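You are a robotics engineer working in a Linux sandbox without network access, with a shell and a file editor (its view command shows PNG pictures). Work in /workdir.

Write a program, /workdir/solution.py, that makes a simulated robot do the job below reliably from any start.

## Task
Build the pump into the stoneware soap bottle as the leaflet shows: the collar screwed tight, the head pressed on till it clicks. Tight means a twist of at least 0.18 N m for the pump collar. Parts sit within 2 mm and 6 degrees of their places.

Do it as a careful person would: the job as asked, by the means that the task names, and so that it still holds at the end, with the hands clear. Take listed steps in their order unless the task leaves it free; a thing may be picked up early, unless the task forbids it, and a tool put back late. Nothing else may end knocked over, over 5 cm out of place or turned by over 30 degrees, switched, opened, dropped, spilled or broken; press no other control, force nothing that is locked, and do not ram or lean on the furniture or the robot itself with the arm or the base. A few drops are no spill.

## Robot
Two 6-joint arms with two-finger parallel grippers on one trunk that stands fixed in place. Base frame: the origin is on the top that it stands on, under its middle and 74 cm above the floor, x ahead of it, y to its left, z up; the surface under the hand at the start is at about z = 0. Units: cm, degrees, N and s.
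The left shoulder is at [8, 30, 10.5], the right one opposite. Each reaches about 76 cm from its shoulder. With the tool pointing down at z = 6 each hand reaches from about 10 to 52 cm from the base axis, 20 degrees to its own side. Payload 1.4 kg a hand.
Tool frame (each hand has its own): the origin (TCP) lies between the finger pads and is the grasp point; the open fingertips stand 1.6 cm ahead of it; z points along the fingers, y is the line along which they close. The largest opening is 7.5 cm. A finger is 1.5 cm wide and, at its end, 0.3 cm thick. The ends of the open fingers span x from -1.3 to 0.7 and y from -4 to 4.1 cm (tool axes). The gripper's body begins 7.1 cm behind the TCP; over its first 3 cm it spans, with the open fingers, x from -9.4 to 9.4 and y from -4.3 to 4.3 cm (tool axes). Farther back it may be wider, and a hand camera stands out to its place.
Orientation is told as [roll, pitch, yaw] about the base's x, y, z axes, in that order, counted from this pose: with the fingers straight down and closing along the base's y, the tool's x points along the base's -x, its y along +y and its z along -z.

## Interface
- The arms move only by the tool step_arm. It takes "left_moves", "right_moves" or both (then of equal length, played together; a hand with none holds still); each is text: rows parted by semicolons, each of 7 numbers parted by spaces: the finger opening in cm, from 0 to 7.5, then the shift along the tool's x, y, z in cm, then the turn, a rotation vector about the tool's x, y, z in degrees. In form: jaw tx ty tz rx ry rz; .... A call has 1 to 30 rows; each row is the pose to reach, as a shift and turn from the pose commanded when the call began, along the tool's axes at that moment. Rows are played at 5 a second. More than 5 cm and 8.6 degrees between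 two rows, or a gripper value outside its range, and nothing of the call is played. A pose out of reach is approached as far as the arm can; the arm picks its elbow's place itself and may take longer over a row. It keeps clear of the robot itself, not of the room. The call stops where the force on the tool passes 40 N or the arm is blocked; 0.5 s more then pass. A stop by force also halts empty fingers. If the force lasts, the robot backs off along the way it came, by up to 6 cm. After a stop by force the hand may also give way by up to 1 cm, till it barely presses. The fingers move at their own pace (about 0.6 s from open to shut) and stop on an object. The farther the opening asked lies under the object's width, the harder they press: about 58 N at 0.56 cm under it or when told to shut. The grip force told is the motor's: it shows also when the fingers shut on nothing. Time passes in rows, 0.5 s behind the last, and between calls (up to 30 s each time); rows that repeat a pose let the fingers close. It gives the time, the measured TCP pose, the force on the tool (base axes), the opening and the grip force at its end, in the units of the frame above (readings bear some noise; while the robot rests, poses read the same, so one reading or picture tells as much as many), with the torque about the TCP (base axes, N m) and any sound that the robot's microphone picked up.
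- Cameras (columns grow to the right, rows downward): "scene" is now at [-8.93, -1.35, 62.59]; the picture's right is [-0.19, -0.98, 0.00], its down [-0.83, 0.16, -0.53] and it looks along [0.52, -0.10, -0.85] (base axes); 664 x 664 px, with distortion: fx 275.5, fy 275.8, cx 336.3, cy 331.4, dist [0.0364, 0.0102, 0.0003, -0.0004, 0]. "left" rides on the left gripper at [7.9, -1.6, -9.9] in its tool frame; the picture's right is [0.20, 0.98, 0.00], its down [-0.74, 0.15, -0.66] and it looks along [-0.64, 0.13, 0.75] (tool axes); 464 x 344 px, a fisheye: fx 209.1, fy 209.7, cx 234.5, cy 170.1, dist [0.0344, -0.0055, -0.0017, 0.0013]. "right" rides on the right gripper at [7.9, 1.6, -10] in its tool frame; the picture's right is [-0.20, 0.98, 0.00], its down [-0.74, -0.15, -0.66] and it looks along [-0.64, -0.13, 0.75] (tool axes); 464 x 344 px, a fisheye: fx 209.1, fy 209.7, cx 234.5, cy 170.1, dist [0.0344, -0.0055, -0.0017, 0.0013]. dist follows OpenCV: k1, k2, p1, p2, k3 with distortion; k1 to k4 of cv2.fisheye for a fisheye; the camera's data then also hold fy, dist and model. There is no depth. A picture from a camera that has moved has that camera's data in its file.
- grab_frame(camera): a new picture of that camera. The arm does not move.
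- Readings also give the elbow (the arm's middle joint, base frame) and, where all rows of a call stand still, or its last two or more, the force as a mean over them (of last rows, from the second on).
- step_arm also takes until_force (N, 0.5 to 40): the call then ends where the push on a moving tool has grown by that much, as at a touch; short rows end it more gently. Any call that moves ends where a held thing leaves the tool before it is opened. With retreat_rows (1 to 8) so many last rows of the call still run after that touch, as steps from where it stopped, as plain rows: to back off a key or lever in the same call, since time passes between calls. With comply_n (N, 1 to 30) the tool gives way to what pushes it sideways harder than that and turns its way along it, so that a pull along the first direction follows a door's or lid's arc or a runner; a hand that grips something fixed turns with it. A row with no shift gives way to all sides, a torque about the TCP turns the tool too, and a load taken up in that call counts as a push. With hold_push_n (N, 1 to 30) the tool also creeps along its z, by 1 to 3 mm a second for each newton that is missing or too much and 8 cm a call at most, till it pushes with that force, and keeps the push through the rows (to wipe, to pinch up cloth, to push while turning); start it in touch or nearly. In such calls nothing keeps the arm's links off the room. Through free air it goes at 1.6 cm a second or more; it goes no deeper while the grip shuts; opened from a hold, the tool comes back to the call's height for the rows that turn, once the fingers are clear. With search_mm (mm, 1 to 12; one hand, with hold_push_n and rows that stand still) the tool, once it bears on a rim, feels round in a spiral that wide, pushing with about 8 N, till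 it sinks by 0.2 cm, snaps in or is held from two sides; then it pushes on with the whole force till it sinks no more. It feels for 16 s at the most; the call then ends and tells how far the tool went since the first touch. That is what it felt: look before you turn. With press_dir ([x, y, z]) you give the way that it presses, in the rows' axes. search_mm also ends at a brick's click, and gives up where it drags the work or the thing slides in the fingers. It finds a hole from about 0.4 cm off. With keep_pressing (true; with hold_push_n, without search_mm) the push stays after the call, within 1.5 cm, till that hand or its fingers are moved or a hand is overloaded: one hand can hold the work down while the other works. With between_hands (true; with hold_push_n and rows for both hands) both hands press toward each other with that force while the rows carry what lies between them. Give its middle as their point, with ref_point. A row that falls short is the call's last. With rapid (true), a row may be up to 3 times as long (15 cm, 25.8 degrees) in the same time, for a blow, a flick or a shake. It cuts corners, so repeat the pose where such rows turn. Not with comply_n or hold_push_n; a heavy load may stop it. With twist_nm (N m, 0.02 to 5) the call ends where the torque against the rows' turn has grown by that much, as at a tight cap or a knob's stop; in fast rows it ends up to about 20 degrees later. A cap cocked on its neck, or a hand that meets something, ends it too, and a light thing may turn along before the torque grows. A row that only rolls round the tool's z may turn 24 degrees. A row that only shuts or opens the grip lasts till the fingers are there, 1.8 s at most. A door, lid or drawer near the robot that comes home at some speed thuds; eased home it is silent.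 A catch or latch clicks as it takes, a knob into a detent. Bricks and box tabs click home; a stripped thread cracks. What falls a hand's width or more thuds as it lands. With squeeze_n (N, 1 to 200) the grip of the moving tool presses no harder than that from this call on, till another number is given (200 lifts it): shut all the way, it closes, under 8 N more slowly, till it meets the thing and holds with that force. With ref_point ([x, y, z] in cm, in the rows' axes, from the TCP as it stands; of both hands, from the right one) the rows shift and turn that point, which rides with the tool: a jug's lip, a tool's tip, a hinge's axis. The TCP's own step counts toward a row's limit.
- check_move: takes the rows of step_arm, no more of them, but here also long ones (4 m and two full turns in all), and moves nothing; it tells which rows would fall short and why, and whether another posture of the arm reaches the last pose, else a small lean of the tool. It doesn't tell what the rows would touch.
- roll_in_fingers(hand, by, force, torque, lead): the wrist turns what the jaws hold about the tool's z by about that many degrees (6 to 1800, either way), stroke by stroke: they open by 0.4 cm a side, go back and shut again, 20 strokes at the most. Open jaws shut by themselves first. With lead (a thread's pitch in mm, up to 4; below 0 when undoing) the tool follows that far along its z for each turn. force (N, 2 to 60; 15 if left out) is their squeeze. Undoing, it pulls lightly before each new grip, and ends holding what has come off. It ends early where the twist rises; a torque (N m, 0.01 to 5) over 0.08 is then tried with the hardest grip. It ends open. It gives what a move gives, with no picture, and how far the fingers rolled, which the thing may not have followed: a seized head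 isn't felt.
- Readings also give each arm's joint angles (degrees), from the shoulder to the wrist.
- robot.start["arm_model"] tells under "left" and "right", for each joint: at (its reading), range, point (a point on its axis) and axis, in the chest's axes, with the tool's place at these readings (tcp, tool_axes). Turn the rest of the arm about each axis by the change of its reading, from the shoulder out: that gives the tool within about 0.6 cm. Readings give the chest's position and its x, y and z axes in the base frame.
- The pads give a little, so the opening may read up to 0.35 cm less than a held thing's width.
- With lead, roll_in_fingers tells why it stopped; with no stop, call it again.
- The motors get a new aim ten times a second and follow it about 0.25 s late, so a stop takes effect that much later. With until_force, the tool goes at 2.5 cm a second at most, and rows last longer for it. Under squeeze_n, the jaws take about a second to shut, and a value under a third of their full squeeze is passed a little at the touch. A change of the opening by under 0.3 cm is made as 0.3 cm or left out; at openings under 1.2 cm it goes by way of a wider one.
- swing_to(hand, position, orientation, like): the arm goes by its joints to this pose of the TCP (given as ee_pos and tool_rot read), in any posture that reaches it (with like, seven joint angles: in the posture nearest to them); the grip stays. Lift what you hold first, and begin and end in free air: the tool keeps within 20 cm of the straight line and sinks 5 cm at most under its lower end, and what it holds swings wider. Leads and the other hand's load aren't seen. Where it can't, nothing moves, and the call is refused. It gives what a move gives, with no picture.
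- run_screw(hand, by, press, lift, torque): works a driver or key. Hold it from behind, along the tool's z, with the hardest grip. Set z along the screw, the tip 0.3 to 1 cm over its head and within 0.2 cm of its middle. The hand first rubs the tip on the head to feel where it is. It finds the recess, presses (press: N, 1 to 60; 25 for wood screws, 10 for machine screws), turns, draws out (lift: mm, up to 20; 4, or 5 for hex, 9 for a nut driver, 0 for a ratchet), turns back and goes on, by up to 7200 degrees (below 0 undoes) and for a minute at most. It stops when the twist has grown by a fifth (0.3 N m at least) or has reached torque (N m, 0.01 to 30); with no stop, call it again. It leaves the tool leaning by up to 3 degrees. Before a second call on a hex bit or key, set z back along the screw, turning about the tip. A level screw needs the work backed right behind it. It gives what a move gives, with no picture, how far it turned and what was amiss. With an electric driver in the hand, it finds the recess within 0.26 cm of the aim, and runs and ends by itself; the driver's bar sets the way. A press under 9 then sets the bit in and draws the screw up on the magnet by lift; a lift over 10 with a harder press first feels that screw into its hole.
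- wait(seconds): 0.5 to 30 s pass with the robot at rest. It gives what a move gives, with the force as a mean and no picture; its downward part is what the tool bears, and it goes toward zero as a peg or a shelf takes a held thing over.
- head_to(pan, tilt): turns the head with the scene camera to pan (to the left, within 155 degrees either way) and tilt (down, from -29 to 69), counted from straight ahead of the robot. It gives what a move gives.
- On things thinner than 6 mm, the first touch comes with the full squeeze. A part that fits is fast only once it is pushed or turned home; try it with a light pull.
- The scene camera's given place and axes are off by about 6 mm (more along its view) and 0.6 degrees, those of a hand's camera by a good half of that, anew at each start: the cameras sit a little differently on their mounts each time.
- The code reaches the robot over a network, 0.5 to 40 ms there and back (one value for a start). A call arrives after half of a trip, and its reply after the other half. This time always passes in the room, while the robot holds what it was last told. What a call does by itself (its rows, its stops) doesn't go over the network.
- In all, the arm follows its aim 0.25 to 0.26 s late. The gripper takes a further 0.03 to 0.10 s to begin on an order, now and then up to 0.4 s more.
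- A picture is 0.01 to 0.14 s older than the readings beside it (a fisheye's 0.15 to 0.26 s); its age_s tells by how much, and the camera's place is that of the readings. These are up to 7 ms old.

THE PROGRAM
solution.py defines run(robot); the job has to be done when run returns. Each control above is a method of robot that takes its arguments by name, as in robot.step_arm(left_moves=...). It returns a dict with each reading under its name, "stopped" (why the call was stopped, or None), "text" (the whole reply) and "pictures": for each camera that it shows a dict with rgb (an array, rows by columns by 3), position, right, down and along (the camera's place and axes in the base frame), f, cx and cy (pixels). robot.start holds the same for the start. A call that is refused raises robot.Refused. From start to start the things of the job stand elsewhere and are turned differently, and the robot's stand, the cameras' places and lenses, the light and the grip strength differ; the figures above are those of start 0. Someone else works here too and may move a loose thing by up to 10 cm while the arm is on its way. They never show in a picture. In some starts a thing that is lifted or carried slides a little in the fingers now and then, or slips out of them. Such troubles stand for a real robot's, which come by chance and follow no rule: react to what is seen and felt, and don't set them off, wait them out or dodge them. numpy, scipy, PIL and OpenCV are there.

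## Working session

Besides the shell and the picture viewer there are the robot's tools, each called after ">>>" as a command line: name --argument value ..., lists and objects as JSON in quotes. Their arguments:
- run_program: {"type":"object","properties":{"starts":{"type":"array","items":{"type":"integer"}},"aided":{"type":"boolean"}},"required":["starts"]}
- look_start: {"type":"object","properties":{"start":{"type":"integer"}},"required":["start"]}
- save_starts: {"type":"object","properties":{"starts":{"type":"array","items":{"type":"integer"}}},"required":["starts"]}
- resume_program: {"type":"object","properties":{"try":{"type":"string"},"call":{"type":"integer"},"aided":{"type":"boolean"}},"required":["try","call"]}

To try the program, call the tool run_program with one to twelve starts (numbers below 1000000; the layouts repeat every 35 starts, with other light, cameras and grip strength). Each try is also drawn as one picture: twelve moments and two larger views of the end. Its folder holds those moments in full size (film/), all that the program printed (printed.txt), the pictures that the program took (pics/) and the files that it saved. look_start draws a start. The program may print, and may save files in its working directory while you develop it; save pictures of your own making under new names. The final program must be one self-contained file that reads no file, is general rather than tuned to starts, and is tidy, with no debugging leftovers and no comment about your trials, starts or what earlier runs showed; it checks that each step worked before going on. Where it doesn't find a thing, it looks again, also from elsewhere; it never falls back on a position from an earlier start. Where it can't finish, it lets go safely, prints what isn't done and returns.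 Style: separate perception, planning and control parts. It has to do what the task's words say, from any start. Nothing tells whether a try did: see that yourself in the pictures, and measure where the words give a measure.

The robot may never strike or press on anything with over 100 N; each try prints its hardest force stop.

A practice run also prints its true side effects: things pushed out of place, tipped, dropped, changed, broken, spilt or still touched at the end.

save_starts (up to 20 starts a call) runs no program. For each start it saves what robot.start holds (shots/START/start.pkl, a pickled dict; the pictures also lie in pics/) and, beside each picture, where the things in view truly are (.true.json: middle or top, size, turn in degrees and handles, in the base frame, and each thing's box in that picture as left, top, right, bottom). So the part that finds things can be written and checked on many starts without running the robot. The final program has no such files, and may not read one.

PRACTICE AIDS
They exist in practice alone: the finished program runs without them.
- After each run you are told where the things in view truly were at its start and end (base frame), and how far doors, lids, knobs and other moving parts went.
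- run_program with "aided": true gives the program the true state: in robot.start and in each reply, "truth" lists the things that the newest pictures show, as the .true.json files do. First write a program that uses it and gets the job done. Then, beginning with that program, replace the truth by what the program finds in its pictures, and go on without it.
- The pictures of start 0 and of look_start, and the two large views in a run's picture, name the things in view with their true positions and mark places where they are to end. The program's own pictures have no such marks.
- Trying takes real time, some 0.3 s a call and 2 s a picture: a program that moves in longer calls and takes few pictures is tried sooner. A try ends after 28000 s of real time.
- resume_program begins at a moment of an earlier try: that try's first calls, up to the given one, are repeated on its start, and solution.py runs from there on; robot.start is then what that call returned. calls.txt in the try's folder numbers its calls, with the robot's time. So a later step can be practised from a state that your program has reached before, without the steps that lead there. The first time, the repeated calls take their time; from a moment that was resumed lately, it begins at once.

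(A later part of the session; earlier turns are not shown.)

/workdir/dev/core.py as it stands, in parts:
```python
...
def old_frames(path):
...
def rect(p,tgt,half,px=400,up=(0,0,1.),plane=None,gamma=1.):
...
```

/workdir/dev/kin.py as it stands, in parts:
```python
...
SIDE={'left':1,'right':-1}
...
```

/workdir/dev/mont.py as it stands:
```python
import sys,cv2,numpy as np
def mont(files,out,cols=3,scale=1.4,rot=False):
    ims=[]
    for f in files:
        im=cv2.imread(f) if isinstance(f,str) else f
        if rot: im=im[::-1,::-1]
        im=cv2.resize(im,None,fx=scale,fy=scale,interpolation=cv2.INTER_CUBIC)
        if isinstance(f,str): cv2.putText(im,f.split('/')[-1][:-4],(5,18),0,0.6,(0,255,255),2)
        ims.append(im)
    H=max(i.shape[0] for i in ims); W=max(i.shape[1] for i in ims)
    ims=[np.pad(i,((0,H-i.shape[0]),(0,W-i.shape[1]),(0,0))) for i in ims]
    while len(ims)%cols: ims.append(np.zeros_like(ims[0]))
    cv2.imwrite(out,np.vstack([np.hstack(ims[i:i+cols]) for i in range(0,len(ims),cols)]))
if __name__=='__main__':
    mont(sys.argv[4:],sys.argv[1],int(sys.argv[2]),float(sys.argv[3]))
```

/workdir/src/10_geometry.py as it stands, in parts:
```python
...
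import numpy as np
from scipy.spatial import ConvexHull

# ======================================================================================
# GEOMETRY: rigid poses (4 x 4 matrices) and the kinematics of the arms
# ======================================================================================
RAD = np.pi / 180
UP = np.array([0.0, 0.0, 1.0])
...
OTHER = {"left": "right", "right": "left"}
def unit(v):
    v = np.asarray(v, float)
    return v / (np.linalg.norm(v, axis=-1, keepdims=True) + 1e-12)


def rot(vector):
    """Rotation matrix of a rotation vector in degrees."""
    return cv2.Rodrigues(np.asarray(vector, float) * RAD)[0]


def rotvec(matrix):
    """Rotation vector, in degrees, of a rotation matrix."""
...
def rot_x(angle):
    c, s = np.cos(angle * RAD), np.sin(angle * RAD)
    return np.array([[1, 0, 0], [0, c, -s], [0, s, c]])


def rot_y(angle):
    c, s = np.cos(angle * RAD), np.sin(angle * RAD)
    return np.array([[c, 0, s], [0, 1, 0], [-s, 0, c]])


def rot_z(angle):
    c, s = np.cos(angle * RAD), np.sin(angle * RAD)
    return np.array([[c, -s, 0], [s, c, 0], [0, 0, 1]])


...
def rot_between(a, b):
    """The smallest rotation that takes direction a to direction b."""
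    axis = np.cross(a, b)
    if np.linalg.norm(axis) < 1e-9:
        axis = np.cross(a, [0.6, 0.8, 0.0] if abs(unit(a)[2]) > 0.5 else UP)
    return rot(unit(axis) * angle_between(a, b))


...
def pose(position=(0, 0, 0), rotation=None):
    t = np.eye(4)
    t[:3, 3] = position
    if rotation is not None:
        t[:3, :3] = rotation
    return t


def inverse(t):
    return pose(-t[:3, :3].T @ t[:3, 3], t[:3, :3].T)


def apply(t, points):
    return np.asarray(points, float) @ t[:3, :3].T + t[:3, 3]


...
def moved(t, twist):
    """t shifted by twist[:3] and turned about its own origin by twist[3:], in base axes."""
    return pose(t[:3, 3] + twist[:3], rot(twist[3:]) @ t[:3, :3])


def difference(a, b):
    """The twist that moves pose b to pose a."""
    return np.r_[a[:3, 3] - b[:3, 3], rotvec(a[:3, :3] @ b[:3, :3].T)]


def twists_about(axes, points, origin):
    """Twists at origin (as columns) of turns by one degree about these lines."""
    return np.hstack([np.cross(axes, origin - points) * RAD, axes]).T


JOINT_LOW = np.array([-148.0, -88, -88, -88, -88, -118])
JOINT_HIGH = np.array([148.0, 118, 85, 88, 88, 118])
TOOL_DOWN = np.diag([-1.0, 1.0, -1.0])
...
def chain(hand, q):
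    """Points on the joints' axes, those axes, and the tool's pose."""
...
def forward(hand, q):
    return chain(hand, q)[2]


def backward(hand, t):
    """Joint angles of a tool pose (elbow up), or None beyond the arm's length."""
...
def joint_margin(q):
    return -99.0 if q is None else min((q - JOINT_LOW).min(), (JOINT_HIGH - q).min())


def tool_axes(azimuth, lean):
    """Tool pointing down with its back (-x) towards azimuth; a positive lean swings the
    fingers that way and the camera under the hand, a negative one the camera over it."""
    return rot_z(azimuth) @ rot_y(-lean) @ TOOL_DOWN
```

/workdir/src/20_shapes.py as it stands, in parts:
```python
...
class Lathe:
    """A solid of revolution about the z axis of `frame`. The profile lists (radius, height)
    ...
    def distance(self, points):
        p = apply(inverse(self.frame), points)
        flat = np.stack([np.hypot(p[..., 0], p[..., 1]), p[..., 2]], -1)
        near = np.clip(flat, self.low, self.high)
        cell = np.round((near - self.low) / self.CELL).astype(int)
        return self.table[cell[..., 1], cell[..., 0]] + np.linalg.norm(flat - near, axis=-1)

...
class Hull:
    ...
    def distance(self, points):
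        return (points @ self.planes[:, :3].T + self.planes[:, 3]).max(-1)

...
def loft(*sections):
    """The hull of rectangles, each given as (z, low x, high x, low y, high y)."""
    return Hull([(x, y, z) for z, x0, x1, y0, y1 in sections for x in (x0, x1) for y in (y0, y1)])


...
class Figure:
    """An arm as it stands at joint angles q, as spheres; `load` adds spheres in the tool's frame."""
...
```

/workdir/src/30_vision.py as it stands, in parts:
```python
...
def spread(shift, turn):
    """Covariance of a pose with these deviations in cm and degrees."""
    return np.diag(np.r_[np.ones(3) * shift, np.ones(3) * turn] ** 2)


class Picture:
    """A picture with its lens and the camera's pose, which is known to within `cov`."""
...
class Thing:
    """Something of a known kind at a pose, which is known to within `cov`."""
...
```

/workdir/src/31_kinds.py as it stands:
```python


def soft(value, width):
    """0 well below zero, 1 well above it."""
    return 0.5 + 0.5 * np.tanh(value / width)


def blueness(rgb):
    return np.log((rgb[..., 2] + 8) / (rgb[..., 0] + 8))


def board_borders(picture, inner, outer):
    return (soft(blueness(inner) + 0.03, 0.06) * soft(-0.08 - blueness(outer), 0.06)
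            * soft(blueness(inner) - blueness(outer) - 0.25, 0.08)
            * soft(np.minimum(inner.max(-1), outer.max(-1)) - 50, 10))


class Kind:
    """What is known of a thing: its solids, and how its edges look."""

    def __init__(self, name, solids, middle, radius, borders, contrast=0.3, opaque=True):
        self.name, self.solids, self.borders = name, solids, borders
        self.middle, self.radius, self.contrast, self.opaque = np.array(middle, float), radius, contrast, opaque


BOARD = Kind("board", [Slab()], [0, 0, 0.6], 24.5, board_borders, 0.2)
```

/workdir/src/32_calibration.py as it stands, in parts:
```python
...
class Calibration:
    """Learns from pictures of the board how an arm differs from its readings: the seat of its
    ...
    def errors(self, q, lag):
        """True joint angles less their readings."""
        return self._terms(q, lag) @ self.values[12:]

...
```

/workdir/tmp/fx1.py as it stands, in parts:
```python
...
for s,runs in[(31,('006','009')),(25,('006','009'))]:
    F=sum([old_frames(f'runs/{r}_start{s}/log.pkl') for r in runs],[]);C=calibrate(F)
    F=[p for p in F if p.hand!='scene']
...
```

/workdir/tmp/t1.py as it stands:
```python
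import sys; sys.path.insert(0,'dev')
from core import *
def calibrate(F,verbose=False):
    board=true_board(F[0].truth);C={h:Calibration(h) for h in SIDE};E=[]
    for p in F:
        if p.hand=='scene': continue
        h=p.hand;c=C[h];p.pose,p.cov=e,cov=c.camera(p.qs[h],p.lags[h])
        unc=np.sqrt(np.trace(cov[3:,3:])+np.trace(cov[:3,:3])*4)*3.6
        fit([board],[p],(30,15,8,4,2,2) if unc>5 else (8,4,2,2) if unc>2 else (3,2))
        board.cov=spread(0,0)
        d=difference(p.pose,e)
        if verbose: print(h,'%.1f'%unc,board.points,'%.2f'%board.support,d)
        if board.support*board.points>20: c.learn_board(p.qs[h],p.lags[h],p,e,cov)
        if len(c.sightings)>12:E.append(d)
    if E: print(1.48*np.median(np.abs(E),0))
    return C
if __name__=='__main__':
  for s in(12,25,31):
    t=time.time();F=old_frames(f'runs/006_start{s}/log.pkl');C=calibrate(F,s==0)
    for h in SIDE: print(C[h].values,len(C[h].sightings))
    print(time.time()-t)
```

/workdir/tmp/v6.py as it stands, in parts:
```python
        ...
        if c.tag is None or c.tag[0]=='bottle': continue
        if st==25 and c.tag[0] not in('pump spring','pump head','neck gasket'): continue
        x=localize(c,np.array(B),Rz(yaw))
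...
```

View /workdir/tmp/a.png

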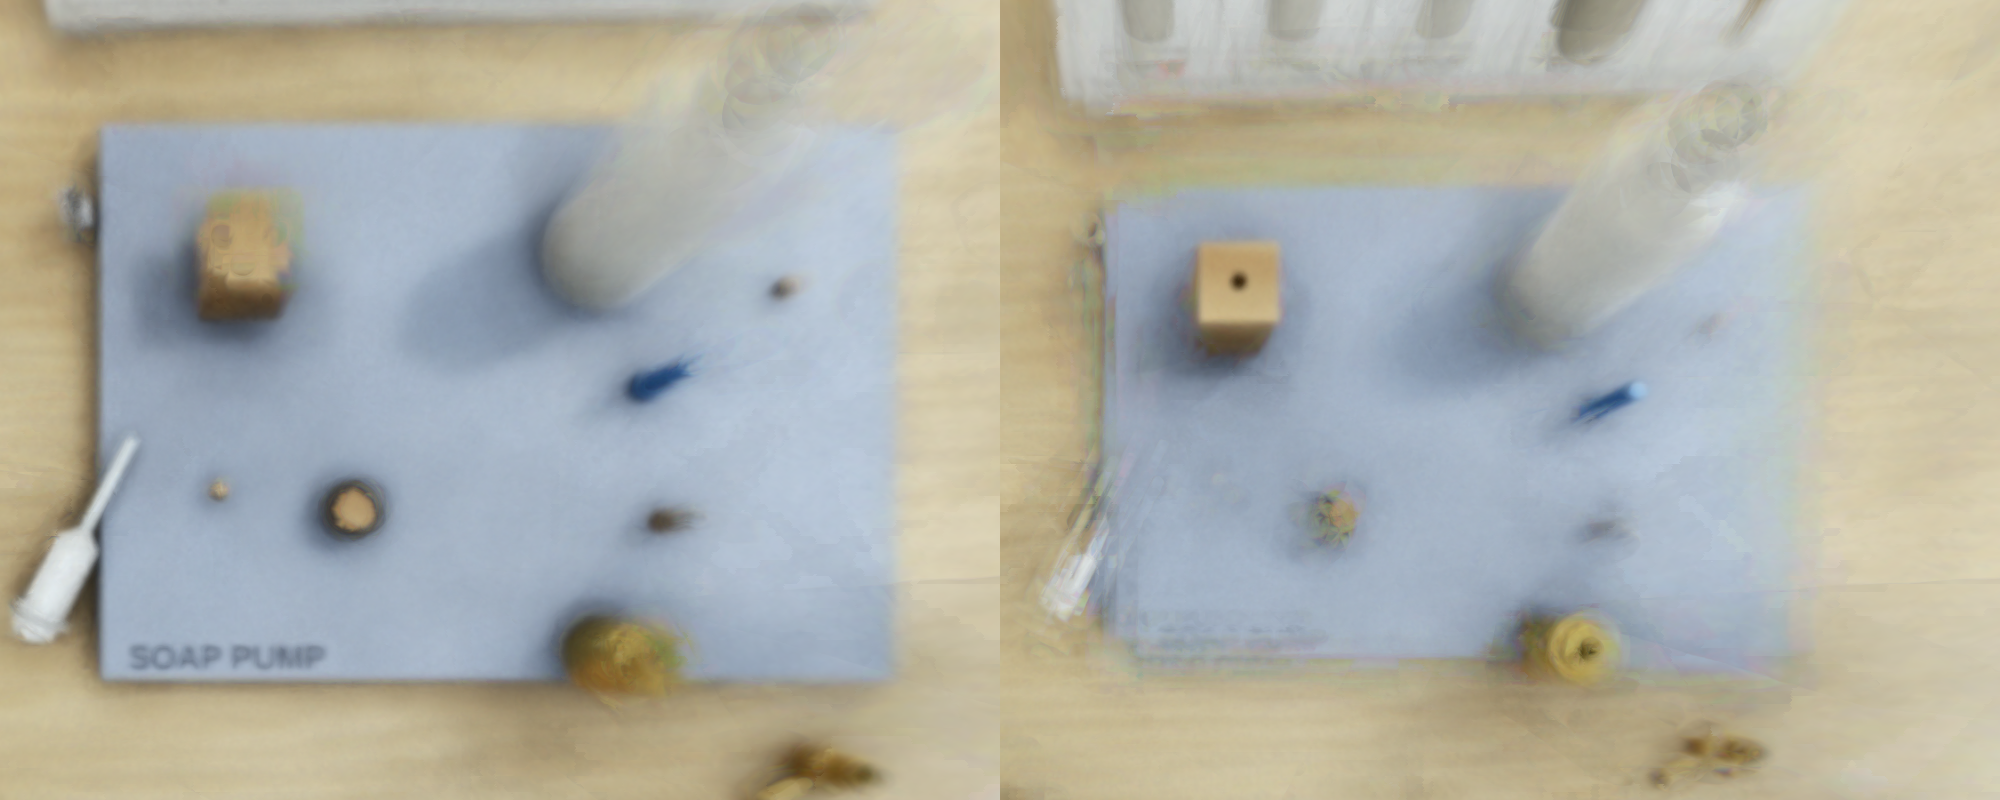

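```bash
cd /workdir && cat > tmp/fx2.py <<'E'
import sys; sys.path.insert(0,'dev');sys.path.insert(0,'tmp')
from t1 import *
def load(s):
    F=sum([old_frames(f'runs/{r}_start{s}/log.pkl') for r in ('006','009')],[]);C=calibrate(F)
    F=[p for p in F if p.hand!='scene']
    for p in F: p.screens=[Figure(h,C[h].base,p.qs[h]+C[h].errors(p.qs[h],p.lags[h]),p.gaps[h]) for h in SIDE]
    return F
def side(p,c,half,px=480,g=.8):
    d=unit((c-p.eye)*[1,1,0]);r=np.cross(d,UP)
    im,to=rect(p,c,half,px,plane=(r,UP),gamma=g);o=im.copy()
    for k in np.arange(-8,16,.5):
        for a,b in[(c+r*k-UP*9,c+r*k+UP*9),(c*[1,1,0]+UP*k-r*9,c*[1,1,0]+UP*k+r*9)]:
            uv=to(np.array([a,b])).round().astype(int);cv2.line(o,tuple(uv[0]),tuple(uv[1]),(0,0,255) if k%1==0 else (0,255,0),1)
        uv=to(np.array([c*[1,1,0]+UP*k-r*half*.98])).round().astype(int)[0]
        if k%1==0: cv2.putText(im,'%d'%k,tuple(uv),0,.5,(0,0,255),2)
    return cv2.addWeighted(o,.35,im,.65,0)
if __name__=='__main__':
    ims=[]
    F31,F25=load(31),load(25)
    for F,n,el,half in[(F31,'neck',0,2.6),(F25,'neck',0,2.6),(F31,'bottle',12,6),(F31,'neck gasket',12,2),(F31,'valve ball',12,2),(F31,'pump piston',12,2.3),(F31,'pump collar',12,2.3),(F25,'pump spring',12,1.6),(F25,'pump spring',22,1.6),(F31,'pump head',22,3),(F25,'pump head',22,3),(F25,'pump head',45,3)]:
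        p=[p for p in F if p.tag and p.tag[:2]==(n,el)][0];ims.append(side(p,p.tag[2],half))
    mont(ims,'tmp/a.png',4,1)
E
python3 tmp/fx2.py
```

```text
[0.02 0.02 0.02 0.06 0.06 0.04]
[0.03 0.02 0.03 0.06 0.08 0.04]
```

View /workdir/tmp/a.png

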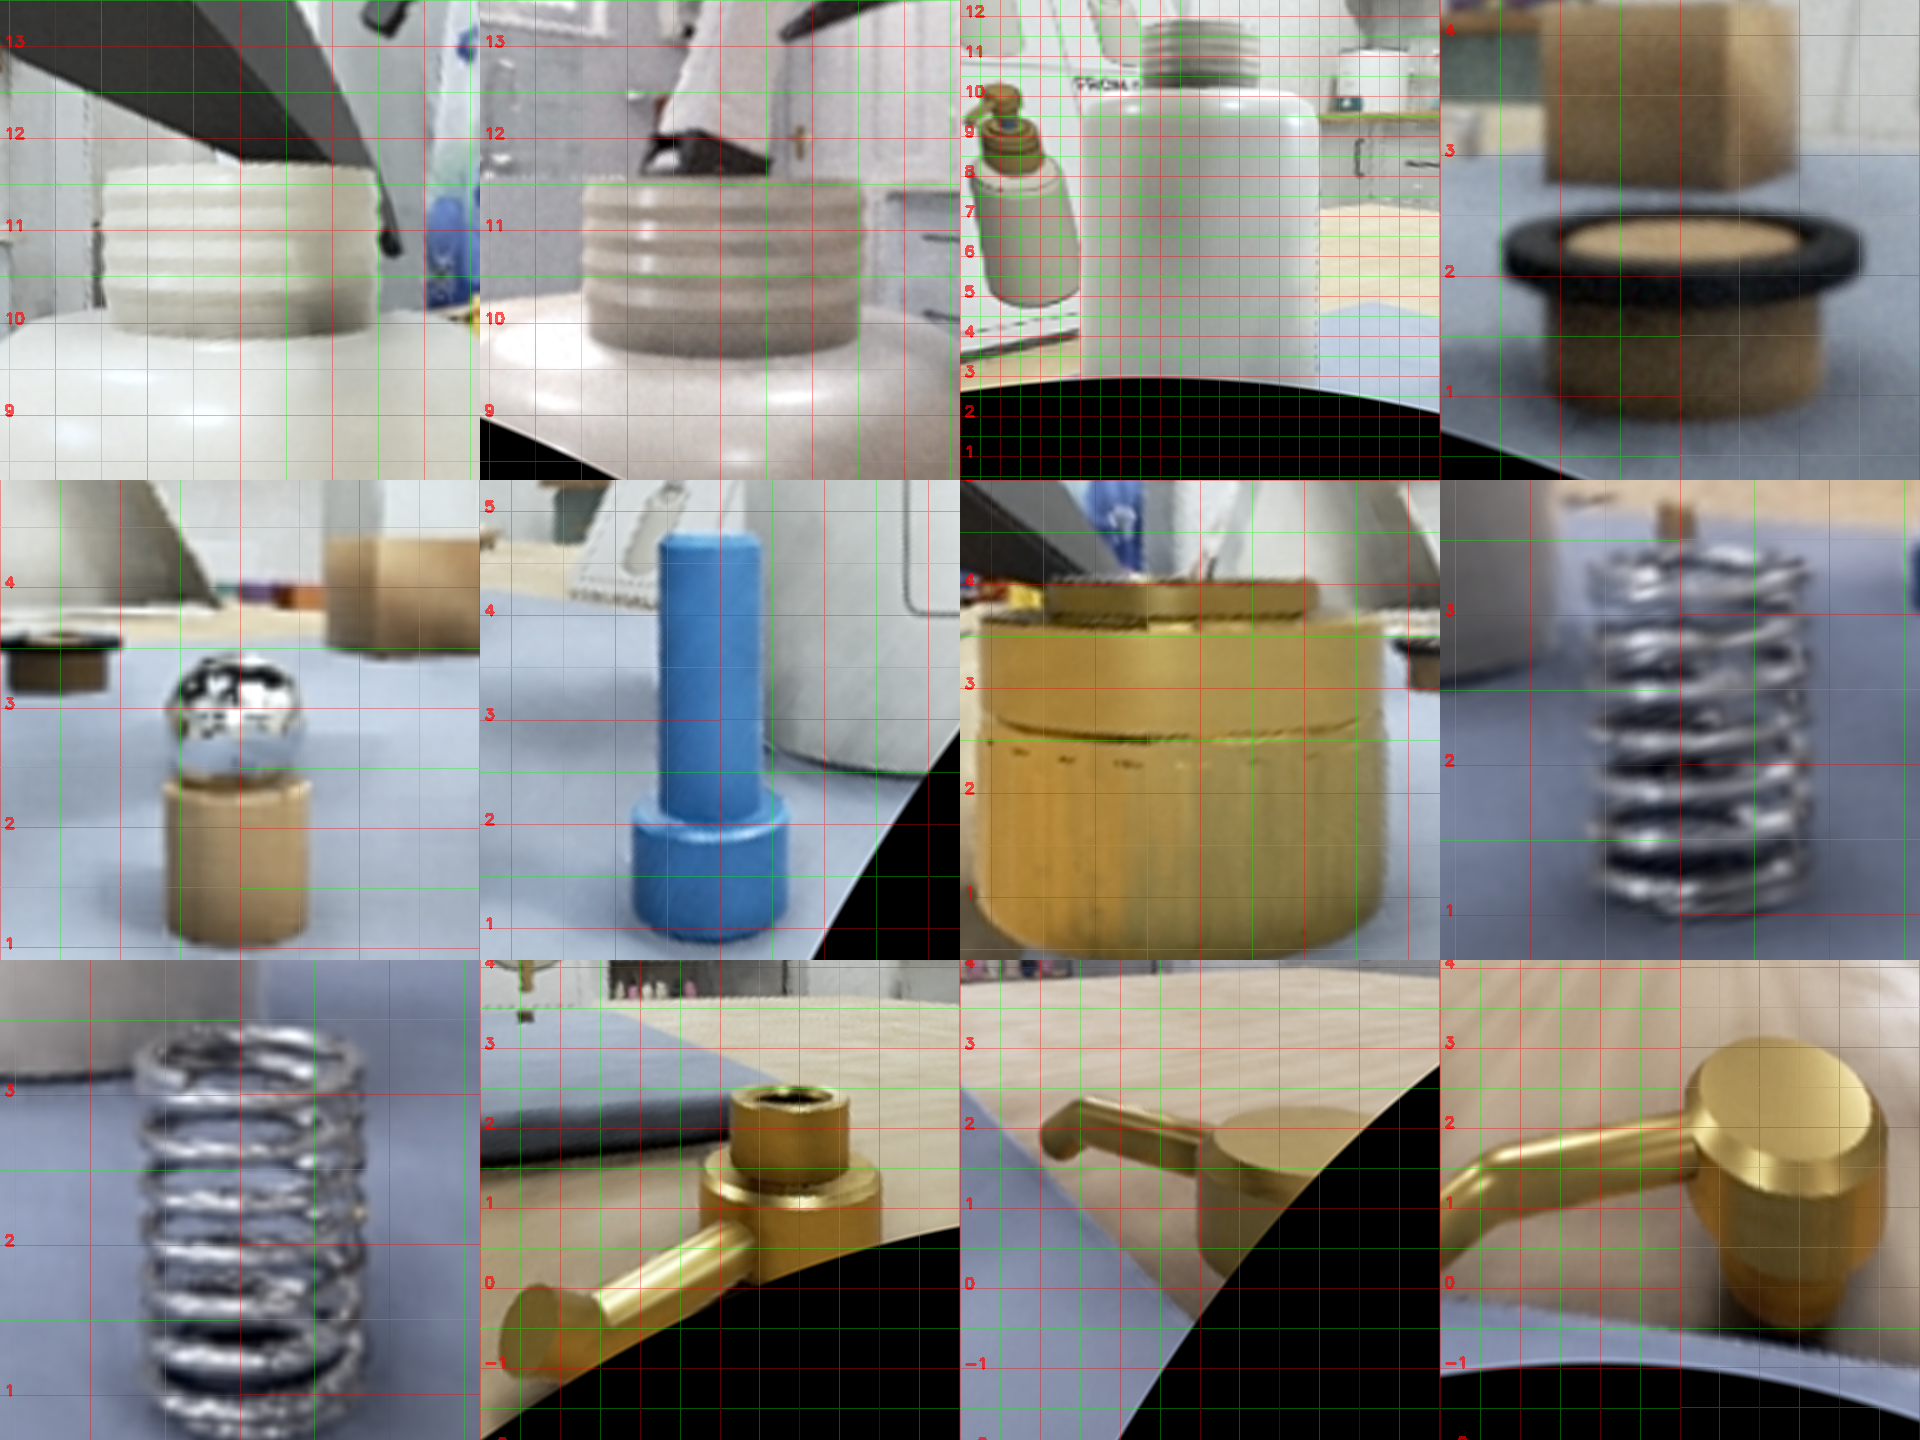

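```bash
cd /workdir && df -h . | tail -1 && cat >> src/31_kinds.py <<'E'


def any_borders(picture, inner, outer):
    return 1.0


def finger_borders(picture, inner, outer):
    return soft(outer.max(-1) / (inner.max(-1) + 10) - 1.35, 0.15) * soft(120 - inner.max(-1), 15)


def tube(start, end, radius):
    """A closed cylinder between two points."""
    start, end = np.array(start, float), np.array(end, float)
    length = np.linalg.norm(end - start)
    return Lathe([(0, 0), (radius, 0), (radius, length), (0, length)], pose(start, rot_between(UP, end - start)))


BOTTLE = Kind("bottle", [Lathe([(0, 0), (2.7, 0), (2.9, 0.2), (2.9, 7.7), (2.8, 8.2), (2.5, 8.6), (2.0, 8.78),
                                (1.42, 8.85), (1.46, 10.3), (1.38, 10.4), (1.1, 10.4), (1.1, 6), (0, 6)])],
              [0, 0, 5.2], 6.0, any_borders)
GASKET = Kind("gasket", [Lathe([(1.1, 0), (1.4, 0), (1.46, 0.07), (1.46, 0.23), (1.4, 0.3), (1.1, 0.3), (1.05, 0.23),
                                (1.05, 0.07)])], [0, 0, 0.15], 1.5, any_borders)
BARREL = Kind("barrel", [Lathe([(0, -10), (0.3, -10), (0.3, -4.8), (1.0, -4.3), (1.0, 0), (1.45, 0), (1.45, 0.3),
                                (1.1, 0.3), (1.1, 0.8), (0.8, 0.8), (0.8, -3), (0, -3)])], [0, 0, -4.6], 5.6, any_borders)
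BALL = Kind("ball", [Lathe([(0.58 * np.sin(a), -0.58 * np.cos(a)) for a in np.linspace(0, np.pi, 13)])],
            [0, 0, 0], 0.6, any_borders)
SPRING = Kind("spring", [tube([0, 0, 0], [0, 0, 2.2], 0.72)], [0, 0, 1.1], 1.35, any_borders, opaque=False)
PISTON = Kind("piston", [Lathe([(0, 0), (0.68, 0), (0.75, 0.07), (0.75, 0.8), (0.7, 0.85), (0.49, 0.85), (0.49, 3.5),
                                (0.42, 3.58), (0, 3.58)])], [0, 0, 1.8], 2.0, any_borders)
COLLAR = Kind("collar", [Lathe([(1.5, 0), (1.82, 0), (1.87, 0.05), (1.87, 1.5), (1.84, 2.5), (1.78, 2.57), (1.25, 2.57),
                                (1.25, 2.85), (0.55, 2.85), (0.55, 2.3), (1.5, 2.3)])], [0, 0, 1.45], 2.4, any_borders)
HEAD = Kind("head", [Lathe([(0.5, 0), (0.8, 0), (0.8, 0.9), (1.15, 0.9), (1.3, 1.05), (1.3, 1.95), (1.1, 2.2), (0, 2.2),
                            (0, 0.9), (0.5, 0.9)]),
                     tube([1.2, 0, 1.6], [3.8, 0, 1.6], 0.32), tube([3.7, 0, 1.65], [4.2, 0, 1.2], 0.32)],
            [1.5, 0, 1.2], 3.1, any_borders)


def peg(radius, height):
    return Kind("peg", [tube([0, 0, 0], [0, 0, height], radius)], [0, 0, height / 2],
                np.hypot(radius, height / 2), any_borders)


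BLOCK = Kind("block", [loft((0, -2, 2, -2, 2), (3.6, -2, 2, -2, 2))], [0, 0, 1.8], 3.4, any_borders)
GASKET_SEAT, BALL_SEAT = np.array([-5.5, 7.5, 2.1]), np.array([-6.0, -8.0, 2.9])
FIXTURES = [(BLOCK, (6, 13)), (peg(1.12, 0.9), GASKET_SEAT[:2]), (peg(0.6, 1.15), BALL_SEAT[:2]),
            (peg(0.45, 1.2), (-4.5, 14)), (peg(0.45, 1.2), (5.5, -14))]
E
cat > src/40_planning.py <<'E'


# ======================================================================================
# PLANNING 1: what is in the way, routes round it, and places to look from
# ======================================================================================


class Room:
    """All that is known to stand on the table."""

    FLOOR_ALLOWANCE = 0.3  # the fingers may come this much nearer to what things rest on

    def __init__(self, board):
        self.board = board
        self.fixtures = [Thing(kind, board.pose @ pose([*at, BOARD_TOP]), spread(0, 0)) for kind, at in FIXTURES]
        self.things = {}
        self.leaflet = board.pose @ pose([17.5, 0, 0], rot_y(25))

    def obstacles(self, skip=()):
        return [thing for thing in (*self.fixtures, *self.things.values()) if thing not in skip]

    def floor(self, points):
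        """Height of the board or the table under these points."""
        return BOARD_TOP * (np.abs(apply(inverse(self.board.pose), points)[..., :2]) < BOARD_HALF).all(-1)

    def clearance(self, spheres, skip=()):
        centres, radii = spheres[:, :3], spheres[:, 3]
        gaps = np.minimum(centres[:, 2], self.board.distance(centres)) + self.FLOOR_ALLOWANCE
        gaps = np.minimum(gaps, -apply(inverse(self.leaflet), centres)[:, 0])
        gaps = np.minimum(gaps, np.hypot(centres[:, 0], centres[:, 1]) - 5.5)
        gaps = np.minimum(gaps, np.maximum(47 - np.abs(centres[:, 1]), centres[:, 2] - 28))
        foot = np.hypot(centres[:, 0] - 6, np.abs(centres[:, 1]) - 30)
        gaps = np.minimum(gaps, np.maximum(foot - 7.5, centres[:, 2] - 15))
        least = (gaps - radii).min()
        for thing in self.obstacles(skip):
            middle = apply(thing.pose, thing.kind.middle)
            near = np.linalg.norm(centres - middle, axis=1) - radii - thing.kind.radius < min(least, 4)
            if near.any():
                least = min(least, (thing.distance(centres[near]) - radii[near]).min())
        return min(least, 4)


def spheres_apart(a, b):
    return (cdist(a[:, :3], b[:, :3]) - a[:, 3:] - b[:, 3]).min()


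class Planner:
    """Finds postures and routes. Joint angles here are true ones, not readings."""

    def __init__(self, room, arms):
        self.room, self.arms = room, arms
        self.random = np.random.default_rng(0)

    def margin(self, hand, q):
        """Degrees to the nearest end of a joint's range."""
        return -99.0 if q is None else joint_margin(q - self.arms[hand].calibration.values[12:18])

    def joints(self, hand, tool, margin=2.0):
        q = backward(hand, inverse(self.arms[hand].calibration.base) @ tool)
        return q if self.margin(hand, q) >= margin else None

    def clearance(self, hand, q, gap=None, skip=(), alone=False):
        """The least distance of an arm from anything; alone leaves the other arm out."""
        arm = self.arms[hand]
        figure = arm.figure(q, gap)
        least = min(self.room.clearance(figure.spheres, skip),
                    spheres_apart(figure.spheres[:-len(figure.links)], figure.upper_arm[:-1]))
        if alone or least < 0:
            return least
        other = self.arms[OTHER[hand]].standing
        return min(least, spheres_apart(figure.spheres, np.vstack([other.spheres, other.upper_arm])) - 0.8)

    def _open_way(self, hand, start, end, need):
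        count = int(np.abs(end - start) @ [45, 45, 40, 26, 19, 12] * RAD / 2.2) + 2
        shares = np.linspace(0, 1, count + 1)[1:-1]
        return all(self.clearance(hand, start + share * (end - start)) >= need
                   for share in self.random.permutation(shares))

    def route(self, hand, goal, need=1.5):
        """Joint angles to pass on the way to goal, or None."""
        start = self.arms[hand].angles
        need = min(need, 0.8 * self.clearance(hand, start) - 0.05, 0.8 * self.clearance(hand, goal))
        if self._open_way(hand, start, goal, need):
            return [goal]
        trees = [[start]], [[goal]]
        for attempt in range(400):
            via = start + (goal - start) * self.random.uniform() + [0, -8, -8, 0, 0, 0] \
                + self.random.normal(size=6) * min(25, 5 + attempt / 6)
            if self.margin(hand, via) < 3 or self.clearance(hand, via) < max(need, 1):
                continue
            ways = []
            for tree in trees:
                near = [tree[0], *sorted(tree[1:], key=lambda way: np.abs(way[-1] - via).sum())[:2]]
                way = next((way + [via] for way in near if self._open_way(hand, way[-1], via, need)), None)
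                if way:
                    tree.append(way)
                    ways.append(way)
            if len(ways) == 2:
                return ways[0][1:] + ways[1][-2::-1]
        return None

    def _posture_looking(self, hand, eye, target):
        """A random posture with the camera at eye and the target in the free part of its picture."""
        mount = self.arms[hand].calibration.mount
        ray = mount[:3, :3] @ rot_y(self.random.uniform(-28, 28)) @ rot_x(self.random.uniform(8, 28)) @ UP
        sight = unit(target - eye)
        turn = rot(sight * self.random.uniform(-180, 180)) @ rot_between(ray, sight)
        return self.joints(hand, pose(eye - turn @ mount[:3, 3], turn), 4)

    def lookouts(self, hand, target, distances, elevations, need=1.5, count=25, tries=1500):
        """Up to count postures, each with its camera's place, that look at a target."""
        found = []
        for _ in range(tries):
            way = rot_z(self.random.uniform(-180, 180)) @ rot_y(-self.random.uniform(*elevations))
            eye = target + way[:, 0] * self.random.uniform(*distances)
            q = self._posture_looking(hand, eye, target)
            if q is not None and self.clearance(hand, q) >= need:
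                found.append((q, eye))
                if len(found) == count:
                    break
        return found

    def rest(self, hand):
        return self.joints(hand, pose([27, 31 * SIDE[hand], 19], tool_axes(-12 * SIDE[hand], 22)), -10)
E
cat > src/50_control.py <<'E'


# ======================================================================================
# CONTROL: moving soft arms with sticky joints to where they are wanted
# ======================================================================================


class Trouble(Exception):
    """A step did not work."""


class Arm:
    """One arm. It keeps count of the pose commanded, since the robot's rows are relative to it."""

    FRICTION = np.array([0.45, 0.7, 0.9, 0.88, 0.72, 0.6])  # degrees by which a moving joint trails
    JERK = np.array([0.11, 0.14, 0.16, 0.14, 0.15, 0.17])  # scatter of a small step, degrees

    def __init__(self, link, hand):
        self.link, self.hand = link, hand
        self.calibration = Calibration(hand)
        self.friction = self.FRICTION.copy()
        self.command, self.jaw = None, 7.5
        self.counted = False
        self.held, self.grasp = None, None

    def note(self, reply):
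        turn = reply[self.hand + "_tool_rot"]
        axes = rot_z(turn[2]) @ rot_y(turn[1]) @ rot_x(turn[0]) @ TOOL_DOWN
        self.reading = backward(self.hand, pose(reply[self.hand + "_ee_pos"], axes))
        self.gap = reply[self.hand + "_finger_gap"]
        self.force = np.array(reply[self.hand + "_contact_force"])
        self.moment = np.array(reply[self.hand + "_moment"])
        if self.command is None:
            self.command, self.counted = self.reading, False
        self.update()

    def update(self):
        self.lag = self.command - self.reading
        self.angles = self.reading + self.calibration.errors(self.reading, self.lag)
        self.standing = self.figure(self.angles)
        self.tool = self.standing.tool
        if self.held is not None:
            self.held.pose = self.tool @ self.grasp

    def figure(self, q, gap=None):
        load = None
        if self.held is not None:
            load = self.held.kind.spheres.copy()
            load[:, :3] = apply(self.grasp, load[:, :3])
        return Figure(self.hand, self.calibration.base, q, self.gap if gap is None else gap, load)

    def recount(self):
        """In free air: gives the arm an absolute command, so that the count is right again."""
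        tool = forward(self.hand, self.reading)
        turn = Rotation.from_matrix(tool[:3, :3] @ TOOL_DOWN).as_euler("xyz", degrees=True)
        self.command, self.counted = self.reading, True
        if self.link.call("swing_to", hand=self.hand, position=tool[:3, 3].tolist(), orientation=turn.tolist()) is None:
            self.counted = False

    def play(self, commands, **options):
        """Plays joint commands as rows; tells whether all of them were played."""
        rows = []
        for command in commands:
            last = rows[-1] if rows else self.command
            step = difference(forward(self.hand, command), forward(self.hand, last))
            count = int(max(np.linalg.norm(step[:3]) / 3.6, np.linalg.norm(step[3:]) / 7.2)) + 1
            rows += list(np.linspace(last, command, count + 1)[1:])
        for first in range(0, len(rows), 30):
            back = inverse(forward(self.hand, self.command))
            steps = [back @ forward(self.hand, row) for row in rows[first:first + 30]]
            text = ";".join(" ".join(f"{v:.4f}" for v in (self.jaw, *t[:3, 3], *rotvec(t))) for t in steps)
            before, self.command = self.command, rows[first:first + 30][-1]
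            reply = self.link.call("step_arm", **{self.hand + "_moves": text}, **options)
            if reply is None:
                self.command = before
                self.update()
                return False
            if reply["stopped"] or "out of reach" in reply["text"]:
                self.command = None
                self.note(reply)
                return False
        return True

    def _command_for(self, angles, lag):
        reading = angles - self.calibration.errors(angles - self.calibration.values[12:18], lag)
        return np.clip(reading + lag, JOINT_LOW, JOINT_HIGH)

    def follow(self, path, pace=2.5, hold=1, **options):
        """Moves through joint angles, pace cm a row, each joint led by as much as it trails."""
        commands, last, lag, start = [], self.angles, self.lag, self.reading
        for angles in path:
            count = int(np.abs(angles - last) @ [40, 40, 35, 22, 17, 9] * RAD / 1.5 / pace) + 1
            for point in np.linspace(last, angles, count + 1)[1:]:
                lag = np.clip(lag + 6 * (angles - last) / count, -self.friction, self.friction)
                commands.append(self._command_for(point, lag))
            last = angles
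        done = self.play(commands + commands[-1:] * hold, **options)
        if done:
            steady = (np.abs(self.reading - start) > 3) & (np.abs(lag) == self.friction)
            self.friction += 0.08 * steady * np.clip(self.lag * np.sign(lag) - self.friction, -0.4, 0.4)
        return done

    def line(self, target, pace=0.8, **options):
        """Moves the tool along a straight line."""
        start, back = self.tool, inverse(self.calibration.base)
        way = difference(target, start)
        count = int(max(np.linalg.norm(way[:3]) / 0.5, np.linalg.norm(way[3:]) / 4) / max(1, pace / 0.5)) + 1
        path = [backward(self.hand, back @ moved(start, way * k / count)) for k in range(1, count + 1)]
        return all(q is not None for q in path) and self.follow(path, pace=max(pace, 1.5), **options)

    def nudge(self, twist, point, weights):
        """One small step that moves a point of the tool by twist. Every joint that breaks loose
        adds scatter, so it uses the set of joints that is expected to leave the least error."""
        points, axes, _ = chain(self.hand, self.angles)
        base = self.calibration.base
        rates = weights[:, None] * twists_about(axes @ base[:3, :3].T, apply(base, points), point)
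        wanted = weights * twist
        scatter = self.JERK ** 2 * (rates ** 2).sum(0)
        best = np.inf, None
        for choice in range(1, 64):
            used = choice >> np.arange(6) & 1
            part = rates * used
            step = np.linalg.solve(part.T @ part + 1e-4 * np.eye(6), part.T @ wanted)
            cost = ((part @ step - wanted) ** 2).sum() + scatter @ used + 1e-4 * step @ step
            if cost < best[0]:
                best = cost, step
        step = best[1]
        way = np.sign(step)
        loaded = np.where(self.lag * way > 0.55 * self.friction, self.lag, 0.85 * self.friction * way)
        lag = np.where(way == 0, np.clip(self.lag, -0.5 * self.friction, 0.5 * self.friction), loaded)
        return self.play([self._command_for(self.angles + step, lag)] * 3)

    def settle(self, target, point, within, tries=8, turn_weight=0.04):
        """Nudges the tool till a point (in the tool's frame) is within cm of where target has it."""
        weights = np.r_[np.min(within) / (within * np.ones(3)), [turn_weight] * 3]
        for attempt in range(tries + 1):
            twist = np.r_[apply(target, point) - apply(self.tool, point), difference(target, self.tool)[3:]]
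            if np.linalg.norm(twist[:3] / within) < 1 and np.linalg.norm(twist[3:]) < 2:
                return True
            if attempt == tries or not self.nudge(twist, apply(self.tool, point), weights):
                return False

    def fingers(self, opening, squeeze=None, rows=2):
        self.jaw = float(np.clip(opening, 0, 7.5))
        return self.play([self.command] * rows, **({} if squeeze is None else {"squeeze_n": squeeze}))


class Link:
    """The connection to the robot; it passes each reply's readings on to the arms."""

    def __init__(self, robot):
        self.robot = robot
        self.arms = {hand: Arm(self, hand) for hand in SIDE}
        self.heard = ""
        for arm in self.arms.values():
            arm.note(robot.start)

    def call(self, name, **arguments):
        """The reply, or None if the robot refused."""
        try:
            reply = getattr(self.robot, name)(**arguments)
        except self.robot.Refused:
            return None
        if "left_ee_pos" in reply:
            self.heard += reply["text"]
            for arm in self.arms.values():
                arm.note(reply)
        return reply
E
python3 - <<'E'
s=open('/workdir/src/10_geometry.py').read()
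s=s.replace("from scipy.spatial import ConvexHull\n","from scipy.spatial import ConvexHull\nfrom scipy.spatial.distance import cdist\nfrom scipy.spatial.transform import Rotation\n",1)
open('/workdir/src/10_geometry.py','w').write(s)
E
grep -h -i "sound\|microphone\|click" runs/*/printed.txt | head -3; python3 - <<'E'
import pickle
L=pickle.load(open('/workdir/runs/008_start31/log.pkl','rb'))
print(L[3][2]['text']); print([k for k in L[3][2]])
E
```

```text
/dev/vda        252G  2.0G   80G   3% /
time_s: 5.1
left_ee_pos: [27.97, 33.11, 18.38]
left_tool_rot: [0.3, -19.3, 0.4]
left_contact_force: [1.4, -1.4, 1.2]
left_mean force: [0.98, -0.56, 0.92]
left_moment: [-0.01, 0.02, 0.0]
left_finger_gap: 7.49
left_grasp_force: 0.0
left_joint angles: [-8.3, -17.4, 0.0, 105.4, 72.7, 87.7, -7.4]
left_elbow: [0.21, 29.08, 35.69]
right_ee_pos: [28.34, -33.12, 17.97]
right_tool_rot: [-0.4, -19.4, -0.2]
right_contact_force: [2.0, -0.9, 1.8]
right_mean force: [1.41, 0.29, 1.1]
right_moment: [-0.01, 0.03, -0.04]
right_finger_gap: 7.49
right_grasp_force: 0.0
right_joint angles: [-8.1, -16.9, 0.0, 106.1, 71.5, 87.8, -7.5]
right_elbow: [0.4, -29.21, 35.8]
left joints allow a turn about the tool's z of: [120.0, -140.0]
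chest position: [-0.01, -0.01, 10.49]
chest axes: [[1.0, 0.0, 0.0], [0.0, 1.0, 0.0], [0.0, 0.0, 1.0]]
head pan, tilt: [9.7, 59.5]
['stopped', 'text', 'time_s', 'left_ee_pos', 'left_tool_rot', 'left_contact_force', 'left_mean force', 'left_moment', 'left_finger_gap', 'left_grasp_force', 'left_joint angles', 'left_elbow', 'right_ee_pos', 'right_tool_rot', 'right_contact_force', 'right_mean force', 'right_moment', 'right_finger_gap', 'right_grasp_force', 'right_joint angles', 'right_elbow', "left joints allow a turn about the tool's z of", 'chest position', 'chest axes', 'head pan, tilt', 'truth', 'cmd']
```

```bash
cd /workdir && cat > tmp/m2.py <<'E'
import sys; sys.path.insert(0,'dev')
from core import *
for h in SIDE:
    D=[]
    for s in range(40):
        S=pickle.load(open(f'shots/{s}/start.pkl','rb'));r=S[h+'_tool_rot']
        T=pose(S[h+'_ee_pos'],rot_z(r[2])@rot_y(r[1])@rot_x(r[0])@TOOL_DOWN)
        D.append(difference(inverse(T)@Picture(S['pictures'][h]).pose,CAMERA_MOUNT[h]))
    print(np.mean(D,0),np.std(D,0))
for s in(12,25,31):
  F=old_frames(f'runs/006_start{s}/log.pkl')
  for h in SIDE:
    D=[difference(inverse(forward(h,p.qs[h]))@p.pose,CAMERA_MOUNT[h]) for p in F if p.hand==h];print(s,h,np.median(D,0),np.std(D,0))
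print(S['pictures']['left']['position'],S['pictures']['left']['right'])
E
python3 tmp/m2.py; sed -n 1,80p /dev/null; grep -n "Refused" -r runs/010_start31/printed.txt | head -3
```

```text
[-0.01  0.01  0.   -0.01  0.01 -0.  ] [0.04 0.03 0.02 0.05 0.06 0.06]
[-0.01  0.02 -0.    0.    0.01  0.  ] [0.07 0.05 0.05 0.05 0.07 0.07]
12 left [ 0.   -0.    0.01  0.03 -0.04  0.04] [0.02 0.02 0.01 0.1  0.06 0.04]
12 right [-0.    0.01 -0.01  0.03  0.06 -0.02] [0.04 0.04 0.02 0.07 0.1  0.04]
25 left [ 0.01  0.01  0.   -0.    0.01  0.  ] [0.03 0.03 0.02 0.03 0.03 0.03]
25 right [-0.01  0.01  0.    0.01  0.01  0.  ] [0.03 0.05 0.02 0.03 0.04 0.03]
31 left [-0.01 -0.01 -0.   -0.01 -0.   -0.01] [0.04 0.05 0.02 0.05 0.05 0.04]
31 right [ 0.03 -0.04 -0.01 -0.02 -0.03 -0.01] [0.06 0.05 0.02 0.04 0.06 0.03]
[31.89 27.87 21.77] [-0.21  0.98 -0.01]
18:Refused: row 1 steps farther than a row can; nothing moved
```

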